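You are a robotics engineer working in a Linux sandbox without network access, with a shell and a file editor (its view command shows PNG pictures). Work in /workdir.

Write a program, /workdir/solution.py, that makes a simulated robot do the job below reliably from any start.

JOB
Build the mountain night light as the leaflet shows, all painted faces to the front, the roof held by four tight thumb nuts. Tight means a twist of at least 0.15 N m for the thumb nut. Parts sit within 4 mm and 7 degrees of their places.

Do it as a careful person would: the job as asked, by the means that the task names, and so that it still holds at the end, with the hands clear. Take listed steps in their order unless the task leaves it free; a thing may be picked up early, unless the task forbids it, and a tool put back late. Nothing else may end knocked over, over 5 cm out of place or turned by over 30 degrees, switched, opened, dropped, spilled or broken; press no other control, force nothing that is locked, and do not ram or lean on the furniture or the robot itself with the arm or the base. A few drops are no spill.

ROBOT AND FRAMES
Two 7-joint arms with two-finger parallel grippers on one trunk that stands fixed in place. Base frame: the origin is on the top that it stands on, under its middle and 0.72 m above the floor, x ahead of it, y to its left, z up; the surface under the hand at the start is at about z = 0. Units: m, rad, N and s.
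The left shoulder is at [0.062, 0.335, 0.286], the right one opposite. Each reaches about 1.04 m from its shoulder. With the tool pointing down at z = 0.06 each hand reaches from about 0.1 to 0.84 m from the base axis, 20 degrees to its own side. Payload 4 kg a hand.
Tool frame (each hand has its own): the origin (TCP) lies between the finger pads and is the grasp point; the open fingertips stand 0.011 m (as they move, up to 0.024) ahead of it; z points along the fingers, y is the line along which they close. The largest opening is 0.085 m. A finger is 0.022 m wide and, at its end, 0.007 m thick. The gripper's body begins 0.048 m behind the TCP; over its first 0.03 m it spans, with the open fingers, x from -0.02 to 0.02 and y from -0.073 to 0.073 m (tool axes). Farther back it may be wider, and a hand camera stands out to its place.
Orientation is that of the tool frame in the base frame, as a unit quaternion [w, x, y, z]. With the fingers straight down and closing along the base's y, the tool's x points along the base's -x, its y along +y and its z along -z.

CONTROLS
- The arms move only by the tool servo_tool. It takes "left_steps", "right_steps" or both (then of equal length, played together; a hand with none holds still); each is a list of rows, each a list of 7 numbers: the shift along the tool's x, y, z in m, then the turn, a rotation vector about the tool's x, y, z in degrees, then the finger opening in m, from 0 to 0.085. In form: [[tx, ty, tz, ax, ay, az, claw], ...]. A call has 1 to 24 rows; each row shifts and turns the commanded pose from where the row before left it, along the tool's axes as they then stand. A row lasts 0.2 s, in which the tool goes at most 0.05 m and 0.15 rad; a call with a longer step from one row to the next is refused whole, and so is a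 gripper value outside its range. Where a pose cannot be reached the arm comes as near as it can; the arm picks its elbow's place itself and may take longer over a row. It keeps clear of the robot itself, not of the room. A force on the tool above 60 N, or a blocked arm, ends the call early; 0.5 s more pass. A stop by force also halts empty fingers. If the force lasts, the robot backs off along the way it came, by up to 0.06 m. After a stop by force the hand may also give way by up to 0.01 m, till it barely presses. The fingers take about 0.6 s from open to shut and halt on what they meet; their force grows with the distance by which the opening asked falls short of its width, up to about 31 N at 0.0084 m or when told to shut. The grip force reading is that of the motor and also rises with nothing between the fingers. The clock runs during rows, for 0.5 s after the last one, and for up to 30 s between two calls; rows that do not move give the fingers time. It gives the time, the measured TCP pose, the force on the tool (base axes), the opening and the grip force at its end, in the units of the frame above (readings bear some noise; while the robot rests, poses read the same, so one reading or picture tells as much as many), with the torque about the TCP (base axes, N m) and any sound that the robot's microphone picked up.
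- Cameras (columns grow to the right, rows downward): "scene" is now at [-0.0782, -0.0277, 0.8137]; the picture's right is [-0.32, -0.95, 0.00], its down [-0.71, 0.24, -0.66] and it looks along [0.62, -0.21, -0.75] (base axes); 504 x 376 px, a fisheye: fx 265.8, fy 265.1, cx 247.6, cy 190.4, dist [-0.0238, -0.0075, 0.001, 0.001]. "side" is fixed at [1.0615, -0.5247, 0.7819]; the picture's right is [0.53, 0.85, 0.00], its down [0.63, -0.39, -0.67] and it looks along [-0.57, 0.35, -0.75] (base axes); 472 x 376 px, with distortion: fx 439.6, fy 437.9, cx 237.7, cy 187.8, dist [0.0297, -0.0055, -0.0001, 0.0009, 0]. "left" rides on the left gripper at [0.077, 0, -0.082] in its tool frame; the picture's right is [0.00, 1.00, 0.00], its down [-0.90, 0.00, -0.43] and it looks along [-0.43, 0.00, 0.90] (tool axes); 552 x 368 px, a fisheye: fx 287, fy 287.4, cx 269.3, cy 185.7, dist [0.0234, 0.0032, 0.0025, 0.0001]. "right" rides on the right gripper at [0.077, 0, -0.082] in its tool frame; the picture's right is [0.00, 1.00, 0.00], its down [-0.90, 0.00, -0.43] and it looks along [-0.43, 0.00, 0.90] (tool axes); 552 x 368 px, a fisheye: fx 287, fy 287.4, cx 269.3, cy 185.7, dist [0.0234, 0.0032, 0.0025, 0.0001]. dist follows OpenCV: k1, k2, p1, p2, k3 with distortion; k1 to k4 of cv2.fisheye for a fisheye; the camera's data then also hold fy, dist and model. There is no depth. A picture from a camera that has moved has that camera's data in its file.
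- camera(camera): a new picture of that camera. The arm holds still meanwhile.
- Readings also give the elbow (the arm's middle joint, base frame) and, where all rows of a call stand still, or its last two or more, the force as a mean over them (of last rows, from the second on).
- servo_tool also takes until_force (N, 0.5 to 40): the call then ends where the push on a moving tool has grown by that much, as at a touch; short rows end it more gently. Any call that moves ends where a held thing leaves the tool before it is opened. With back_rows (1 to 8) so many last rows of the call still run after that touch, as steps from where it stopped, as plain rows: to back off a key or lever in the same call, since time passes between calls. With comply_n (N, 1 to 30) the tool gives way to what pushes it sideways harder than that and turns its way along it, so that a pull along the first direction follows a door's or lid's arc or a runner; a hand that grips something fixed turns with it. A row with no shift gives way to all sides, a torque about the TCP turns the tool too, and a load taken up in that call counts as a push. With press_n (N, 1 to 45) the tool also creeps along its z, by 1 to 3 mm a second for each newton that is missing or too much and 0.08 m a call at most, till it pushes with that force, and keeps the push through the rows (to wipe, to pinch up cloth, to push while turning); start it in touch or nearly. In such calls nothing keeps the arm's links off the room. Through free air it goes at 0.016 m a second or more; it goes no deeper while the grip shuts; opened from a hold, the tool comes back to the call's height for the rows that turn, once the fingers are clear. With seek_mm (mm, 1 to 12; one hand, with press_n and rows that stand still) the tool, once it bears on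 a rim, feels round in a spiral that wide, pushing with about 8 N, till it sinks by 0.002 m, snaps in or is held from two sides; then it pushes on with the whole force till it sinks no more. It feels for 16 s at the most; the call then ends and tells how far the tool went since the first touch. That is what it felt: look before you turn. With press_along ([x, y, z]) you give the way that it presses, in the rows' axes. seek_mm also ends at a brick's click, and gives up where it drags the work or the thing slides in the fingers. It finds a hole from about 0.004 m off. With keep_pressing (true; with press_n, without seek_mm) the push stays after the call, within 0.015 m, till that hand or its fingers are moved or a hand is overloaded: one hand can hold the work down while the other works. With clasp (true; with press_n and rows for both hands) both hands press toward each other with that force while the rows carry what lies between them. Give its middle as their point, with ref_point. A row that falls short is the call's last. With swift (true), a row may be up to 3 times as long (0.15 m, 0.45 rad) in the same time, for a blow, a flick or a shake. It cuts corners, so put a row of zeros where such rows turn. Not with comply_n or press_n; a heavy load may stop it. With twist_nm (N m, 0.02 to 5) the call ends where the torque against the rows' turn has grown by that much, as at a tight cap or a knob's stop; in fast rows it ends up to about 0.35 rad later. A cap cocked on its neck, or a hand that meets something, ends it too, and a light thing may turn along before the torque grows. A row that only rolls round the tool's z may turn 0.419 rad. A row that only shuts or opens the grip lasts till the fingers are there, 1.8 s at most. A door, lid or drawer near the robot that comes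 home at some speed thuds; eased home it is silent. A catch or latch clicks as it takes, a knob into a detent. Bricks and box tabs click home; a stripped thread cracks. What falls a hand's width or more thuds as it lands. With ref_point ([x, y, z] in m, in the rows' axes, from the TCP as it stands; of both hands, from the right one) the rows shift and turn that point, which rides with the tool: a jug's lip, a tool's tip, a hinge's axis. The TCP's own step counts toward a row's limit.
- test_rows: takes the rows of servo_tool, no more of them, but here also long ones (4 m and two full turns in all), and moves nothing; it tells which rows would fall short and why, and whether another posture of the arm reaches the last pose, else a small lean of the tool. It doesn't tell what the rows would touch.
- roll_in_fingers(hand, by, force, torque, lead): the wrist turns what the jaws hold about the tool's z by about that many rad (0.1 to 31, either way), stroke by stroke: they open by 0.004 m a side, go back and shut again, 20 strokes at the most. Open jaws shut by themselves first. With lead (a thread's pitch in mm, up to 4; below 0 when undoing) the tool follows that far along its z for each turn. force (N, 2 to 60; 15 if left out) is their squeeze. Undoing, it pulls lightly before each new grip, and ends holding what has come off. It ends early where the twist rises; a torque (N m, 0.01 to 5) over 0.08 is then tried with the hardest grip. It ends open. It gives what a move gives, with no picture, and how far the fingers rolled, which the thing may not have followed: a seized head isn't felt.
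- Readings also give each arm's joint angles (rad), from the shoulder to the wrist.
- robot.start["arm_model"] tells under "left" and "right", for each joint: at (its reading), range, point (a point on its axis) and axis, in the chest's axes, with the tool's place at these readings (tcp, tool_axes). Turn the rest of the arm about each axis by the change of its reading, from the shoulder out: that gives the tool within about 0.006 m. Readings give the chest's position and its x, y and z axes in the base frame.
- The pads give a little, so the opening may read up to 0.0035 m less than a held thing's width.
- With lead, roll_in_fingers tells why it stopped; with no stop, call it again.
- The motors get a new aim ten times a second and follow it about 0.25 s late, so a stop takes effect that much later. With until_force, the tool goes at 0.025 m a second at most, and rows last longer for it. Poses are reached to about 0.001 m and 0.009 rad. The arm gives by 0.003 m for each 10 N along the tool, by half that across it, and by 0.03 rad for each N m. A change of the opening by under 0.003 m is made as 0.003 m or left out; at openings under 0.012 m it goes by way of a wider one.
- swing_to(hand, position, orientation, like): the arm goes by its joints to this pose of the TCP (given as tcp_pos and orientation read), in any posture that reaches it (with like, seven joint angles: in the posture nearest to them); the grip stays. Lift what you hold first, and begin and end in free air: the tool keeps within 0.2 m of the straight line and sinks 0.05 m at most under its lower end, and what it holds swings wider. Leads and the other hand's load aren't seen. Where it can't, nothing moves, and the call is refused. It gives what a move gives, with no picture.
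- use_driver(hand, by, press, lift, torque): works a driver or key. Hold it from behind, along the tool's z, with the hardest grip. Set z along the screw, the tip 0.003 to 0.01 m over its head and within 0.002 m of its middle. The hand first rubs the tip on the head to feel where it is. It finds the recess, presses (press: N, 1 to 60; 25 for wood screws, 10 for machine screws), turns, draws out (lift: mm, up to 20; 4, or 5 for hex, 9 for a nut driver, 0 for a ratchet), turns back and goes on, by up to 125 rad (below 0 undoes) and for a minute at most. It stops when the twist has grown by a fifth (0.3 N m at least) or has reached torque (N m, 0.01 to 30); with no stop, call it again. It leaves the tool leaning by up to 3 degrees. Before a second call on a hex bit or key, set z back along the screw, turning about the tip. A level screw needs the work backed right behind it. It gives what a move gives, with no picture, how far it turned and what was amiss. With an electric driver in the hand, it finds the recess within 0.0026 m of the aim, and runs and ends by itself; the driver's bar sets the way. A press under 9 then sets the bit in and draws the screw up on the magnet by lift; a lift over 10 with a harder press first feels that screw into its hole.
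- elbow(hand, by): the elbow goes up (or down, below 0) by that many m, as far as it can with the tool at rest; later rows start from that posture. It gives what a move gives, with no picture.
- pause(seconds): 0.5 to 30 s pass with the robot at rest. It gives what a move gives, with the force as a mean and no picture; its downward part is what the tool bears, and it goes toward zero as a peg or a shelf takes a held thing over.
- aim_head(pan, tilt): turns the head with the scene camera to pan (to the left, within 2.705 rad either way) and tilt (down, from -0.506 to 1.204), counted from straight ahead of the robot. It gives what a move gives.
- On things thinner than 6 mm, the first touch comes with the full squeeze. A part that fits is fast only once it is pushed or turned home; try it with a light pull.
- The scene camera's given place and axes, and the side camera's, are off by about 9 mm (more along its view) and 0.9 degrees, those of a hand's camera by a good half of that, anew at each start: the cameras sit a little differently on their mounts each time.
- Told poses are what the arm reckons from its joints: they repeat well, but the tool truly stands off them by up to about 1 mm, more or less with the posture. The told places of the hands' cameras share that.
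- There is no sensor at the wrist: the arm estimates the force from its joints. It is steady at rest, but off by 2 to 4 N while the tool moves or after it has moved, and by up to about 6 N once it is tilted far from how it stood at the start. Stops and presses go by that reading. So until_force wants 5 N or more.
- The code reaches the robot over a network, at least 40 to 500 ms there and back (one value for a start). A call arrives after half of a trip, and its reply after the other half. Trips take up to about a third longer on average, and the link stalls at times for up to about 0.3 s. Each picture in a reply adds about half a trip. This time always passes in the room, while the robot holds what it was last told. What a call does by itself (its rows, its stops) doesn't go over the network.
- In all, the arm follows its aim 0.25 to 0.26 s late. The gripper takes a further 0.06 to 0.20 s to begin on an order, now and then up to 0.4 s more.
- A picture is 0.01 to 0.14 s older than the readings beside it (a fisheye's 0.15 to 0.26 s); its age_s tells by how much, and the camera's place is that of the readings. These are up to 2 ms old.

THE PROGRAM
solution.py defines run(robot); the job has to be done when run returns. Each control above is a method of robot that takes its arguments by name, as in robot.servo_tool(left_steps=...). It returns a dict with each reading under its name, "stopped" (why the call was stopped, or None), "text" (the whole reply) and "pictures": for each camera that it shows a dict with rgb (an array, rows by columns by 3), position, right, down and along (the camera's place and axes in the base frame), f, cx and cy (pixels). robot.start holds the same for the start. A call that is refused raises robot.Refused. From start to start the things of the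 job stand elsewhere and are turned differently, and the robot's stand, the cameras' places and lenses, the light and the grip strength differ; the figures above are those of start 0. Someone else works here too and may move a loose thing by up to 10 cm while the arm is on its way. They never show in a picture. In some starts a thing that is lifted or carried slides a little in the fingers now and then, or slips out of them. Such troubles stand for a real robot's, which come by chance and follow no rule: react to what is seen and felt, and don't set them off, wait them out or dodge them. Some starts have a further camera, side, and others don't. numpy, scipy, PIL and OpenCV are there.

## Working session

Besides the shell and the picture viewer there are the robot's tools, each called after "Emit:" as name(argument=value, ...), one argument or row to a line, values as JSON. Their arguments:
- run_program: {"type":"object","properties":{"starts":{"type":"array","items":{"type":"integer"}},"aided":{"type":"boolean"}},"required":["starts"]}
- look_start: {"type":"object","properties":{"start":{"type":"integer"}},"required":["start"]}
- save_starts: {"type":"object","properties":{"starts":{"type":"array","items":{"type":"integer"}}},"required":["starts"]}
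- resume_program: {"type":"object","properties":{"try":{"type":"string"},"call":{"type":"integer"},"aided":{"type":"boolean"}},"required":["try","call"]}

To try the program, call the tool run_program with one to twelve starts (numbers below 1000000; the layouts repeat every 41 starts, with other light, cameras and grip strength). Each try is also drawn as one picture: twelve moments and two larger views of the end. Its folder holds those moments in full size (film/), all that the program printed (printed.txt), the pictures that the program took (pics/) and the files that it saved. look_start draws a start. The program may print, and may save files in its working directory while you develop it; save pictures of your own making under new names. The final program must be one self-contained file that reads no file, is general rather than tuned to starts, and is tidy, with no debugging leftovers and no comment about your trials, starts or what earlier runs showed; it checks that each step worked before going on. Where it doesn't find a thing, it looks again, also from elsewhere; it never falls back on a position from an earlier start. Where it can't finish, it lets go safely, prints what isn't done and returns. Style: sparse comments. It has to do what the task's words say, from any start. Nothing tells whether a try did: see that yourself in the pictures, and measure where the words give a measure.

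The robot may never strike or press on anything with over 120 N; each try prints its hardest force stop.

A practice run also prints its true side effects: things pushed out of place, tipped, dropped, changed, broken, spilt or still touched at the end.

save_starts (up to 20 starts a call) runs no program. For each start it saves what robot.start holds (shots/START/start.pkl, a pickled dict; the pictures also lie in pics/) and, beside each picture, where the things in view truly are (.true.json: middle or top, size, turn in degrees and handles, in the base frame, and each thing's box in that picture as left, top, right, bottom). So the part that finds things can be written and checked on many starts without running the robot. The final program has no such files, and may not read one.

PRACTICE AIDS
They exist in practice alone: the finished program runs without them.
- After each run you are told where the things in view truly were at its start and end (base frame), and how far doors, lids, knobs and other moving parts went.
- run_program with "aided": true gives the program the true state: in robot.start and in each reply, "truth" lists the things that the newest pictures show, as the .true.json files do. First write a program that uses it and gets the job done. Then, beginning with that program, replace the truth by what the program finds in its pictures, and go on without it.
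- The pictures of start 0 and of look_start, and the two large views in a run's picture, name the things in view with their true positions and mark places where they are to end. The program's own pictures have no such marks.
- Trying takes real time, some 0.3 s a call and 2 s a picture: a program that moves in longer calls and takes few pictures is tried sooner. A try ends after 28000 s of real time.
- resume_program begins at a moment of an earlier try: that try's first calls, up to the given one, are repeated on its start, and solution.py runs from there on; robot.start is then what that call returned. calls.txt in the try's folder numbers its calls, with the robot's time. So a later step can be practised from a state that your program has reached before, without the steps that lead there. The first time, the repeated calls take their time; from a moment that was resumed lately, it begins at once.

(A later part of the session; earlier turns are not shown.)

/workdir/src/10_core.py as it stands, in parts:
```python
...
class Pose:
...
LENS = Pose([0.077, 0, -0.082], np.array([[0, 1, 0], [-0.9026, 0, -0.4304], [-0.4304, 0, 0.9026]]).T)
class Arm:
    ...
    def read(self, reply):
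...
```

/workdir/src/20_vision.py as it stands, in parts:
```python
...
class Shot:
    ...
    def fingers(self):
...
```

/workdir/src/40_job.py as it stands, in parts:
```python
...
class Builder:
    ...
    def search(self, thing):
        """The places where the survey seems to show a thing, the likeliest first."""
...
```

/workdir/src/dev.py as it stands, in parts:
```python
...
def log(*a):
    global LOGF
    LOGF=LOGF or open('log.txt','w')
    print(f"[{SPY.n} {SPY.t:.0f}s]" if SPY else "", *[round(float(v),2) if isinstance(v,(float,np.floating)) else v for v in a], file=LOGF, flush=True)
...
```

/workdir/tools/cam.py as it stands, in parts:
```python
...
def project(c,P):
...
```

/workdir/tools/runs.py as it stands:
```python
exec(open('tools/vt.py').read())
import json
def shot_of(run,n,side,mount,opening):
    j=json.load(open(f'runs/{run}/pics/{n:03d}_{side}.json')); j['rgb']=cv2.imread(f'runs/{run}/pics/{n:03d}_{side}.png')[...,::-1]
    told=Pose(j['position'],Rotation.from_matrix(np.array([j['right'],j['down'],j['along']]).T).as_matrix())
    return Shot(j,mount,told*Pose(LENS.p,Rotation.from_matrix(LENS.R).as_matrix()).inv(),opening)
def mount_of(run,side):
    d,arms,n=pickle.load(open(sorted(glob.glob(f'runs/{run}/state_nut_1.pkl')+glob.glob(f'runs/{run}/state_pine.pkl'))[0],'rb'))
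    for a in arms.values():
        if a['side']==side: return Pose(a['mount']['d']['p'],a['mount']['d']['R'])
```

```bash
cd /workdir; cat >> tools/runs.py <<'E'
import re,ast
class Run:
    """looks: list of dict(call,pic,side,step,width,truth,tcp)"""
    def __init__(s,name):
        s.name=name; d=f'runs/{name}'
        pics=[(int(f.split('/')[-1].split('_')[0]),f.split('_')[-1][:-4]) for f in glob.glob(d+'/pics/*.png')]
        pics=sorted(p for p in pics if p[0]>0)
        steps=[(int(m[1]),m[2]) for m in re.finditer(r'\[(\d+) \d+s\] == (.*)',open(d+'/log.txt').read())]
        s.looks=[]; last=None
        for l in open(d+'/trace.txt'):
            if l.startswith('    truth'): s.looks[-1]['truth']=ast.literal_eval(l[10:]); continue
            w=l.split()
            if w[2]=='camera':
                n=int(w[0]); s.looks.append(dict(call=n,t=float(w[1]),step=([''] +[b for a,b in steps if a<n])[-1],truth=[],**last))
            else:
                m=re.search(r'\} (\[.*?\]) \[.*?\] \[.*?\] ([\d.]+) ',l)
                if m: last=dict(tcp=np.array(ast.literal_eval(m[1])),width=float(m[2])*1000)
        for k,p in zip(s.looks[::-1],pics[::-1]): k['pic'],k['side']=p
        s.side=s.looks[-1]['side']
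        s.mount=s.state(steps[-1][1])[1]
    def state(s,step):
        d,arms,n=pickle.load(open(f'runs/{s.name}/state_{step.replace(" ","_")}.pkl','rb'))
        P=lambda r: r and Pose(r['d']['p'],r['d']['R'])
        return {k:P(t['d']['pose']) for k,t in d['things'].items()},P(arms['arm']['mount'])
    def shot(s,k):
        sh=shot_of(s.name,k['pic'],k['side'],s.mount,k['width']); sh.tool=Pose(k['tcp'],sh.tool.R); sh.blockers=sh.fingers(); return sh
    def of(s,step): return [k for k in s.looks if k['step']==step]
E
cat > tools/slides.py <<'E'
exec(open('tools/runs.py').read())
N={'title plate':'title','left screen':'side screen','right screen':'side screen','light bar':'light bar','roof':'night light roof'}
for d in sorted(glob.glob(f'runs/{sys.argv[1]}_*')):
    r=Run(d[5:]); out=[]
    for step in dict.fromkeys(k['step'] for k in r.looks):
        if step.startswith(('nut','prep')): continue
        nm=N.get(step,'corner pillar' if 'pillar' in step else step); W={'light bar':15,'roof':14}.get(step,16 if 'pillar' in step else 4)
        rel=[]
        for k in r.of(step):
            if abs(k['width']-W)>0.6 or (step!='roof' and k['width']>13 and W==4): continue
            j=json.load(open(f"{d}/pics/{k['pic']:03d}_{k['side']}.json")); R=np.array([j['right'],j['down'],j['along']]).T@LENS.R.T
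            c=[(np.linalg.norm(np.array(t[1])-k['tcp']),t) for t in k['truth'] if t[0].startswith(nm)]
            if not c or min(c)[0]>0.1: continue
            t=min(c)[1]; rel.append(np.r_[(np.array(t[1])-k['tcp'])@R*1000,t[3]])
        if len(rel)>1 and (abs(rel[-1]-rel[0])>[1.5,1.5,1.5,1]).any(): print(r.name,step,[np.round(x-rel[0],1).tolist() for x in rel[1:]])
E
python3 tools/slides.py 013
```

```text
013_start1 title plate [[-0.4, -0.0, -0.1, 0.0], [-0.3, -0.6, 2.7, 3.0]]
013_start1 light bar [[0.3, -1.0, -0.0, 16.0], [0.4, -0.0, -0.4, 16.0]]
013_start1 left screen [[0.9, -0.6, 11.5, 0.0], [0.5, -0.3, 12.2, 0.0], [0.9, 0.3, 5.2, 3.0]]
013_start1 pillar 3 [[0.3, 0.5, -0.6, 0.0], [0.7, 0.4, -0.6, 4.0], [0.7, 0.4, -0.6, 4.0]]
013_start11 light bar [[0.1, -0.2, 0.1, 16.0], [0.2, 0.1, 0.1, 17.0]]
013_start11 left screen [[1.7, -0.1, -0.4, 0.0], [2.1, 0.3, -0.6, 0.0]]
013_start12 mountain [[-0.2, -0.1, 0.1, 0.0], [-0.6, 0.0, 2.0, 2.0], [-0.7, 0.2, 1.8, 3.0]]
013_start12 light bar [[-0.1, 0.1, -0.4, 16.0], [0.1, 0.2, -0.2, 16.0]]
013_start12 left screen [[-0.5, -0.1, 2.5, 0.0], [-0.2, -0.7, 2.7, 0.0], [-0.4, -0.5, 3.0, 0.0]]
013_start15 light bar [[-0.6, 0.3, -0.1, 16.0], [-0.6, 0.0, -0.4, 16.0]]
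013_start4 light bar [[0.2, -0.1, -0.3, 16.0], [-0.2, -0.0, 0.2, 16.0]]
013_start43 light bar [[-0.0, 0.5, -0.2, 12.0], [-0.2, 0.3, -0.2, 12.0]]
013_start43 roof [[-0.2, -0.4, 7.4, 1.0], [0.3, -0.9, 7.2, 0.0]]
013_start5 light bar [[-1.0, -0.4, -0.2, 16.0], [-0.3, -0.2, -0.7, 16.0]]
013_start6 light bar [[-0.2, -0.2, -0.7, 16.0], [-0.7, 0.2, 0.4, 16.0]]
013_start6 right screen [[1.6, -0.4, 3.6, 0.0], [1.7, -0.2, 3.6, 0.0], [1.4, 0.1, 4.2, 0.0]]
013_start60 mountain [[-0.9, -0.1, 4.2, 4.0], [-0.6, 0.3, 3.6, 4.0], [-0.2, -0.2, 3.9, 4.0]]
013_start60 light bar [[-0.1, -0.5, 0.3, 15.0], [-0.5, 0.1, -0.4, 16.0]]
013_start60 roof [[-0.2, 0.2, 3.0, 0.0], [-0.2, 0.6, 3.2, 3.0]]
013_start8 light bar [[-0.1, 0.2, -0.0, 16.0], [-0.2, 0.1, -0.1, 16.0]]
013_start9 title plate [[-1.0, -0.9, 3.0, 3.0], [-1.0, -0.5, 3.1, 3.0]]
013_start9 hill [[-0.0, 0.3, 3.0, 1.0], [-0.4, 0.7, 3.4, 1.0], [-0.3, 0.6, 2.7, -1.0]]
013_start9 light bar [[0.6, -0.8, -0.2, 12.0], [-0.1, -0.7, 0.2, 13.0]]
```

```bash
cd /workdir
cat > /tmp/a.py <<'E'
exec(open('tools/runs.py').read())
ims=[]
for run,step in (('013_start1','left screen'),('013_start60','mountain'),('013_start9','hill'),('013_start9','title plate'),('013_start6','sky'),('013_start6','pine')):
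    r=Run(run); L=[k for k in r.of(step) if 3<k['width']<5][:3]
    for k in L:
        s=r.shot(k); c=int(s.project(s.tool(np.array([[0,0,0.02]])))[0,0])
        ims.append(cv2.resize(s.rgb.astype(np.uint8)[30:,c-16:c+16],None,fx=2.7,fy=2.7,interpolation=cv2.INTER_CUBIC))
    ims.append(ims[-1][:,:8]*0)
cv2.imwrite('view/a.png',np.hstack(ims)[...,::-1])
E
python3 /tmp/a.py
```

```text
(no output)
```

View /workdir/view/a.png

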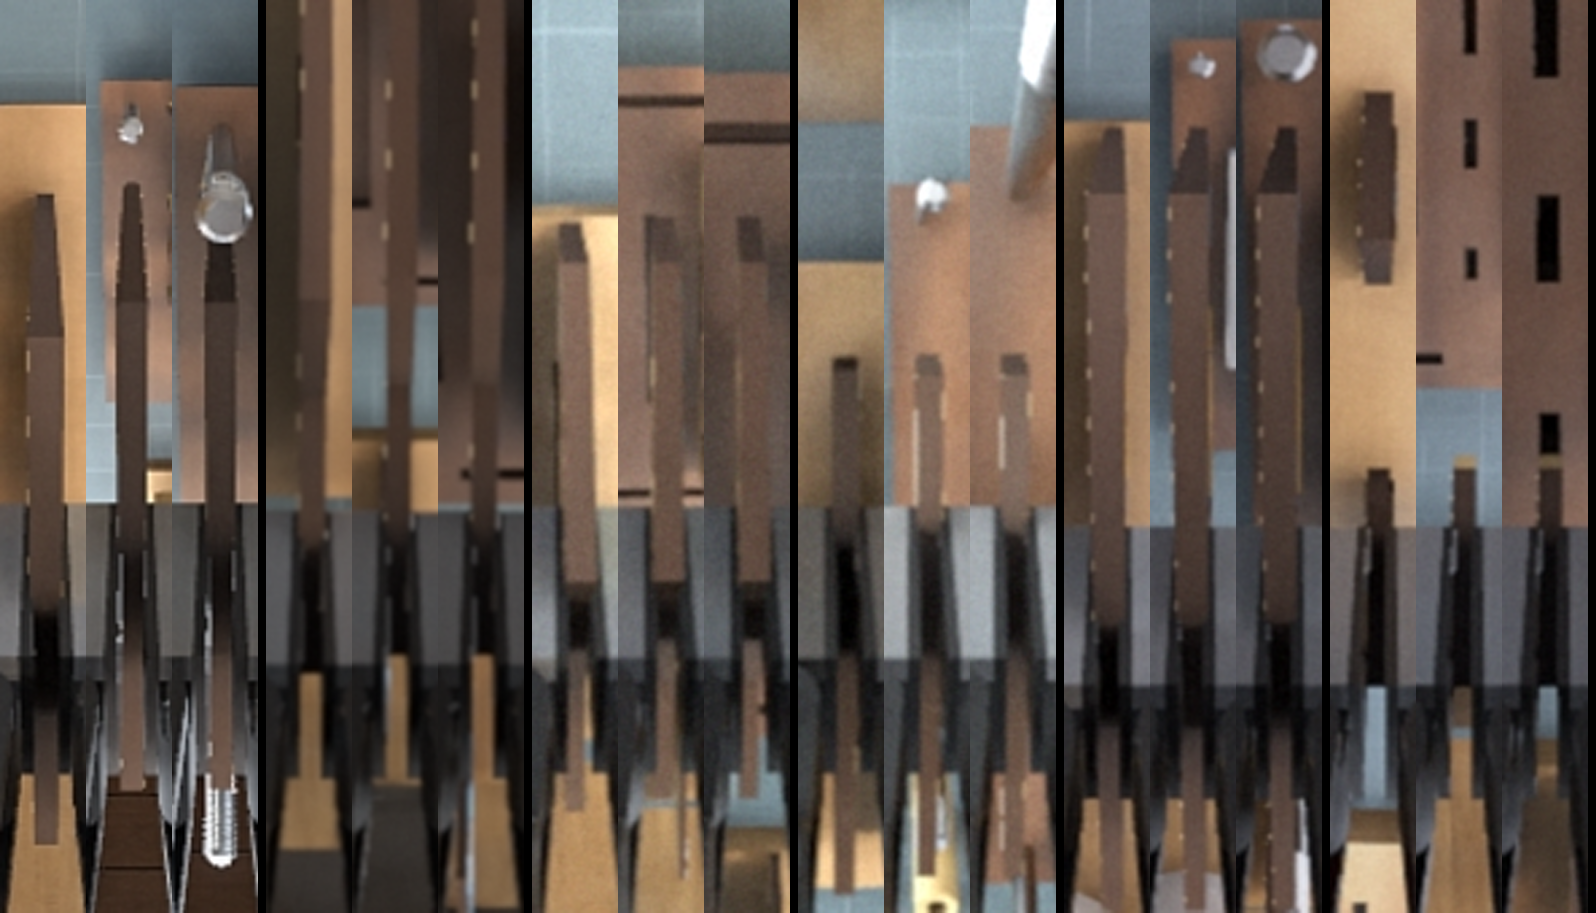

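```bash
cd /workdir
python3 - <<'E'
import re,glob
for d in sorted(glob.glob('runs/013_*')):
    step='';out={}
    for l in open(d+'/log.txt'):
        m=re.search(r'== (.*)',l)
        if m: step=m[1]
        m=re.search(r'refit base \[(.*?)\] ([\d.]+) (\d+)',l)
        if m and step.startswith(('sky','left','right','pillar','roof','nut')): out.setdefault(step,[]).append(f"{m[2]}/{m[3]}")
    print(d[9:],'; '.join(f"{k[0]+k[-1]} {' '.join(v[:2])}" for k,v in out.items()))
E
echo; grep -A12 "== nut 1" runs/013_start4/log.txt | grep -v Trace | cut -c1-140 | head -14; for s in 5; do awk '/== nut 1/{f=1} f' runs/013_start$s/log.txt | grep -v -e search -e chose -e reference -e before| cut -c1-125 | head -42; done
```

```text
start1 sy 0.98/192 0.96/168; ln 0.97/151 0.94/124; rn 0.83/149 0.93/121; p1 0.77/183; p2 0.87/98; p3 0.55/158 0.43/209; p4 0.88/72; rf 0.57/124 0.2/148; n1 0.96/230; n2 0.97/235; n3 0.98/210; n4 0.96/211
start11 sy 0.98/179 0.98/169; ln 0.9/155 0.88/127; rn 0.84/104 0.95/100; p1 0.92/66; p2 0.93/100; p3 0.93/55; p4 1.0/60; rf 0.98/49; n1 1.0/274
start12 sy 0.64/295 0.6/276; ln 0.89/163 0.83/139; rn 0.55/164 0.3/312; p1 0.21/240 0.26/344; p2 0.55/230 0.49/343; p3 0.23/228 0.31/366; p4 0.53/235 0.33/366; rf 0.49/330 0.31/366; n1 0.5/335 0.31/366; n2 0.49/337 0.48/335; n3 0.48/335 0.48/335; n4 0.48/335 0.51/335
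start13 
start15 sy 0.98/218 0.98/165; ln 0.97/165 0.97/124; rn 0.94/110 0.91/86; p1 0.8/66; p2 0.9/92; p3 0.87/55; p4 0.98/59; rf 0.81/53; n1 0.98/274; n2 0.97/260; n3 0.96/253; n4 0.95/237
start4 sy 0.98/223 0.96/161; ln 0.99/160 0.97/125; rn 0.92/104 0.9/83; p1 0.86/66; p2 0.89/93; p3 0.96/55; p4 1.0/59; rf 0.94/50
start43 sy 0.98/188 0.94/139; ln 0.98/160 0.98/140; rn 0.93/106 0.89/112; p1 0.95/112; p2 0.94/83; p3 0.95/66; p4 1.0/60; rf 0.94/64; n1 0.0/60 0.02/102; n2 0.0/60 0.06/100; n4 0.0/60 0.11/83
start5 sy 0.98/213 0.96/166; ln 0.99/168 0.98/124; rn 0.97/111 0.88/81; p1 0.89/74; p2 0.85/108; p3 0.97/62; p4 0.92/61; rf 0.81/90; n1 0.99/274; n2 0.96/264; n3 0.97/252; n4 0.05/247 0.81/252
start6 sy 0.97/180 0.96/141; ln 0.91/167 0.98/126; rn 0.78/96 0.93/84; p1 0.85/66; p2 0.49/144 0.57/216; p3 0.0/55 0.44/164; p4 0.46/125 0.54/216
start60 sy 0.71/372 0.67/323; ln 0.8/247 0.89/190; rn 0.74/198 0.9/156; p1 0.57/236 0.07/215; p2 0.67/231; p3 0.62/195; p4 0.5/121 0.4/199; rf 0.62/197; n1 0.0/197 0.48/250; n2 0.0/197 0.49/250; n3 0.0/196 0.51/250; n4 0.2/202 0.78/125
start8 sy 0.98/183 0.98/173; ln 0.87/149 0.87/115; rn 0.95/116 0.84/102; p1 0.93/67; p2 0.91/82; p3 0.93/56; p4 1.0/62; rf 0.91/53; n1 0.99/274
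start9 sy 0.82/423 0.8/351; ln 0.72/392 0.79/339; rn 0.73/266 0.78/243; p1 0.67/260; p2 0.78/109; p3 0.64/214; p4 0.69/192; rf 0.59/212 0.44/227; n1 0.54/210 0.27/264; n2 0.62/211; n3 0.45/214 0.23/268; n4 0.43/214 0.31/241

[378 532s] == nut 1
[378 532s]   search nut 0.82 [ 116.78 -102.45  -11.85    0.      0.      0.  ] 0.94 [48 88] [48 96]
[378 532s]   search nut 0.81 [ 246.5  -119.26  -11.85    0.      0.      0.  ] 0.98 [32 62] [32 64]
[378 532s]   search nut 0.8 [ 198.76 -116.22  -11.85    0.      0.      0.  ] 1.0 [32 64] [32 64]
[378 532s]   search nut 0.51 [ 302.5  -119.29  -11.85    0.      0.      0.  ] 1.0 [16 44] [16 44]
[378 532s]   search nut 0.47 [298.8  117.09 -11.85   0.     0.     0.  ] 0.5 [32 10] [32 52]
[378 532s]   search nut 0.43 [141.8  116.9  -11.85   0.     0.     0.  ] 0.49 [23 15] [26 52]
[378 532s]   search nut 0.43 [220.12 -69.95 -11.85   0.     0.     0.  ] 0.46 [16 28] [32 64]
[378 532s]   search nut 0.43 [237.57 -69.51 -11.85   0.     0.     0.  ] 0.51 [16 33] [32 64]
[378 532s]   search nut 0.43 [174.02 -69.5  -11.85   0.     0.     0.  ] 0.49 [16 31] [32 64]
[378 532s]   search nut 0.42 [156.35 -69.76 -11.85   0.     0.     0.  ] 0.46 [16 28] [32 64]
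[381 536s]   refit nut [ 0.45 -1.09 -0.05  0.    0.    0.  ] 0.98 48 [0.09 0.09 0.3  0.   0.   0.  ]
[381 536s]   chose [  0.    0.   12.8   0.    0.  180. ] 118.0
[378 577s] == nut 1
[381 581s]   refit nut [ 0.48 -0.88 -0.03  0.    0.    0.  ] 1.0 48 [0.09 0.09 0.3  0.   0.   0.  ]
[385 588s]   gripped [ 0.73  0.01 -0.63  0.23  0.11  0.12] 22.9 29.2 [ 1.9  0.1 -1.3]
[391 596s]   refit base [-0.18  0.55 -0.15 -0.13  0.    0.  ] 0.99 274 [0.06 0.03 0.26 0.   0.   0.04]
[395 604s]   nut entry (0, 0) True [ 0.31 -0.89 10.03] [ 1.4  0.8 -1.3]
[396 606s]   nut entry (0, 0) False [0.07 0.1  6.33] [-1.6 -1.8  4.1]
[397 610s]   first turn [-0.01 -0.3   5.53] [-0.9 -3.2  6.6]
[398 617s]   stroke 0 [-0.41  2.29  1.93] [ 0.1  0.9 -0.2] 0.08 -0.09 22.9 28.2
[399 624s]   stroke 1 [-0.27  3.89  2.03] [-2.   2.6 -0.7] 0.07 0.08 22.9 28.4
[402 633s]   stroke 2 [0.15 3.31 2.33] [-1.1  0.5 -0.4] 0.09 -0.0 22.3 28.5
[403 640s]   stroke 3 [-0.32  2.59  2.53] [-1.9 -0.1 -0.8] 0.02 -0.11 22.3 29.2
[404 648s]   stroke 4 [0.34 3.72 2.23] [-4.   1.1 -0.1] -0.14 -0.11 22.9 28.9
[407 656s]   stroke 5 [-0.15  3.3   1.53] [-0.9  0.8 -1.3] 0.1 -0.08 22.9 29.1
[408 663s]   stroke 6 [0.63 3.83 2.23] [-0.6  1.8 -2.1] -0.03 0.14 22.9 29.5
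[411 671s]   stroke 7 [0.16 3.01 1.63] [-0.2  1.1 -0.6] -0.01 0.02 22.9 28.7
[412 678s]   stroke 8 [0.34 3.62 1.63] [-1.   1.9 -1.1] 0.1 -0.09 22.9 28.4
[415 687s]   stroke 9 [1.15 3.25 2.03] [ 0.9  3.3 -1.2] 0.23 0.15 22.9 28.7
[416 694s]   stroke 10 [0.71 1.73 3.23] [-0.8  0.5  1.6] 0.15 0.15 22.9 28.9
[423 702s]   twists [0.03 0.15] [[0.08, -0.1, -0.03, 0.02, 0.11, 0.09], [0.1, 0.09, 0.23, 0.15, 0.13, 0.18]] 0.3
[427 707s]   twists [0.11 0.36] [[0.14, 0.16, 0.04], [0.37, 0.23, 0.47]] 29.0
[430 710s]   twists [0.19 0.38] [[0.2, 0.17, 0.21], [0.54, 0.33, 0.25]] 28.5
[433 714s]   twists [0.25 0.31] [[0.2, 0.18, 0.36], [0.2, 0.3, 0.44]] 28.8
[436 717s]   twists [0.23 0.44] [[0.24, 0.21, 0.23], [0.37, 0.51, 0.43]] 28.7
[437 718s]   tight? 0.19 0.27
[441 722s] == nut 2
[444 727s]   refit nut [ 0.5  -1.46 -0.03  0.    0.    0.  ] 0.98 48 [0.09 0.09 0.3  0.   0.   0.  ]
[448 734s]   gripped [ 0.49 -0.11  0.47 -0.12 -0.11 -0.  ] 22.9 28.9 [ 1.8 -0.4 -0.5]
[454 741s]   refit base [-2.38  3.43  0.   -1.12  0.    0.  ] 0.96 264 [0.06 0.03 0.27 0.   0.   0.04]
[458 749s]   nut entry (0, 0) False [0.42 0.33 6.43] [2.6 1.7 2. ]
[459 750s]   nut entry (0, 0) False [0.42 0.33 6.43] [2.6 1.6 2. ]
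[460 754s]   first turn [ 0.44 -0.07  5.83] [ 3.7 -0.8  3.9]
[461 762s]   stroke 0 [ 0.78 -0.75  1.43] [ 5.1 -0.7 -1.8] 0.14 -0.04 22.9 28.9
[462 769s]   stroke 1 [0.43 0.13 1.63] [ 2.6 -2.2 -1.1] 0.09 -0.04 22.9 28.7
[465 777s]   stroke 2 [0.38 0.93 1.73] [ 3.1  0.8 -1.5] 0.17 -0.23 22.3 28.9
[466 784s]   stroke 3 [0.16 1.32 1.83] [ 5.   0.9 -1.1] 0.06 -0.01 22.3 28.7
[467 792s]   stroke 4 [0.65 1.54 1.53] [ 5.3  0.8 -1.3] 0.06 -0.12 22.9 28.7
[470 800s]   stroke 5 [0.75 1.55 2.13] [ 3.2  2.4 -1.3] 0.03 -0.09 22.9 28.6
[471 807s]   stroke 6 [0.65 1.44 2.03] [ 3.2  1.2 -1.6] 0.17 -0.03 22.9 29.3
[474 816s]   stroke 7 [0.26 1.42 2.03] [ 5.3  0.  -1.5] 0.01 0.03 22.9 28.6
[475 823s]   stroke 8 [0.86 1.36 1.93] [ 4.3  1.3 -1.5] 0.0 -0.02 22.9 28.4
[478 832s]   stroke 9 [1.12 0.37 2.23] [ 4.9 -1.  -1.2] 0.18 -0.01 22.9 28.2
[479 839s]   stroke 10 [3.23 1.89 4.23] [7.6 0.6 0.7] 0.17 0.2 22.9 28.6
```

```bash
cd /workdir && ls -la . src tools runs && wc -l src/*
```

```text
.:
total 108
drwxr-xr-x 10 agent agent  4096 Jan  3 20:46 .
drwxr-xr-x 22 root  root   4096 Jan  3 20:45 ..
drwxr-xr-x  2 agent agent  4096 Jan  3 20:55 __pycache__
-rw-r--r--  1 agent agent   679 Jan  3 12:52 ba0.pkl
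-rw-r--r--  1 agent agent   437 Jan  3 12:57 cal5.pkl
drwxr-xr-x  2 agent agent  4096 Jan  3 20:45 pics
drwxr-xr-x 34 agent agent  4096 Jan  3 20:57 runs
drwxr-xr-x 40 agent agent  4096 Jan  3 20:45 shots
-rw-r--r--  1 agent agent 50361 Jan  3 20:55 solution.py
drwxr-xr-x  2 agent agent  4096 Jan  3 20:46 src
drwxr-xr-x  3 agent agent  4096 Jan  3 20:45 start0
drwxr-xr-x  2 agent agent  4096 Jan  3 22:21 tools
drwxr-xr-x  3 agent agent  4096 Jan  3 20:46 view

runs:
total 136
drwxr-xr-x 34 agent agent 4096 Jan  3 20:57 .
drwxr-xr-x 10 agent agent 4096 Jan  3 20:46 ..
drwxr-xr-x  2 agent agent 4096 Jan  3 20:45 003_start0
drwxr-xr-x  2 agent agent 4096 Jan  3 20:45 004_start0
drwxr-xr-x  2 agent agent 4096 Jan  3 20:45 005_start0
drwxr-xr-x  2 agent agent 4096 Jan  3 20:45 006_start0
drwxr-xr-x  2 agent agent 4096 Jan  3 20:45 006_start3
drwxr-xr-x  2 agent agent 4096 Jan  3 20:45 007_start14
drwxr-xr-x  2 agent agent 4096 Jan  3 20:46 007_start19
drwxr-xr-x  2 agent agent 4096 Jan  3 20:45 007_start2
drwxr-xr-x  2 agent agent 4096 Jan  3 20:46 007_start27
drwxr-xr-x  2 agent agent 4096 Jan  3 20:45 007_start39
drwxr-xr-x  3 agent agent 4096 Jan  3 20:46 007_start7
drwxr-xr-x  2 agent agent 4096 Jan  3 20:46 008_start10
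drwxr-xr-x  2 agent agent 4096 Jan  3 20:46 008_start19
drwxr-xr-x  2 agent agent 4096 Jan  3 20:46 008_start2
drwxr-xr-x  2 agent agent 4096 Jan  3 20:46 008_start3
drwxr-xr-x  2 agent agent 4096 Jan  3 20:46 008_start37
drwxr-xr-x  2 agent agent 4096 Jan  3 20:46 009_start10
drwxr-xr-x  2 agent agent 4096 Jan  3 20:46 010_start10
drwxr-xr-x  2 agent agent 4096 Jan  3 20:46 011_start10
drwxr-xr-x  2 agent agent 4096 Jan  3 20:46 012_start10
drwxr-xr-x  4 agent agent 4096 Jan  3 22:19 013_start1
drwxr-xr-x  4 agent agent 4096 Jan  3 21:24 013_start11
drwxr-xr-x  4 agent agent 4096 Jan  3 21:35 013_start12
drwxr-xr-x  4 agent agent 4096 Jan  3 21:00 013_start13
drwxr-xr-x  4 agent agent 4096 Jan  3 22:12 013_start15
drwxr-xr-x  4 agent agent 4096 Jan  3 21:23 013_start4
drwxr-xr-x  4 agent agent 4096 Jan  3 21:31 013_start43
drwxr-xr-x  4 agent agent 4096 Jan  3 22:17 013_start5
drwxr-xr-x  4 agent agent 4096 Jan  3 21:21 013_start6
drwxr-xr-x  4 agent agent 4096 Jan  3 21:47 013_start60
drwxr-xr-x  4 agent agent 4096 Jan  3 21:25 013_start8
drwxr-xr-x  4 agent agent 4096 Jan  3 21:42 013_start9

src:
total 68
drwxr-xr-x  2 agent agent  4096 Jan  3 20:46 .
drwxr-xr-x 10 agent agent  4096 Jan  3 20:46 ..
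-rw-r--r--  1 agent agent  7610 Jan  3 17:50 10_core.py
-rw-r--r--  1 agent agent 12196 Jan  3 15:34 20_vision.py
-rw-r--r--  1 agent agent  5531 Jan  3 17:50 30_kit.py
-rw-r--r--  1 agent agent 19981 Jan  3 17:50 40_job.py
-rw-r--r--  1 agent agent  5036 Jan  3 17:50 dev.py
-rw-r--r--  1 agent agent  2348 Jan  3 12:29 explore_lib.py

tools:
total 52
drwxr-xr-x  2 agent agent 4096 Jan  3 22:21 .
drwxr-xr-x 10 agent agent 4096 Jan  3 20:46 ..
-rw-r--r--  1 agent agent 4342 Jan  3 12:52 ba0.py
-rwxr-xr-x  1 agent agent  326 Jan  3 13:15 build.sh
-rw-r--r--  1 agent agent 2597 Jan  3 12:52 cam.py
-rw-r--r--  1 agent agent  727 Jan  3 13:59 jumps.py
-rw-r--r--  1 agent agent  719 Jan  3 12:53 lay.py
-rw-r--r--  1 agent agent  517 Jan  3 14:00 reach.py
-rw-r--r--  1 agent agent 2278 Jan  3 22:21 runs.py
-rw-r--r--  1 agent agent 1138 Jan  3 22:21 slides.py
-rw-r--r--  1 agent agent  254 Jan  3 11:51 up.py
-rw-r--r--  1 agent agent 1406 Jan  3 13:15 vt.py
  189 src/10_core.py
  255 src/20_vision.py
  109 src/30_kit.py
  401 src/40_job.py
   94 src/dev.py
   45 src/explore_lib.py
 1093 total
```

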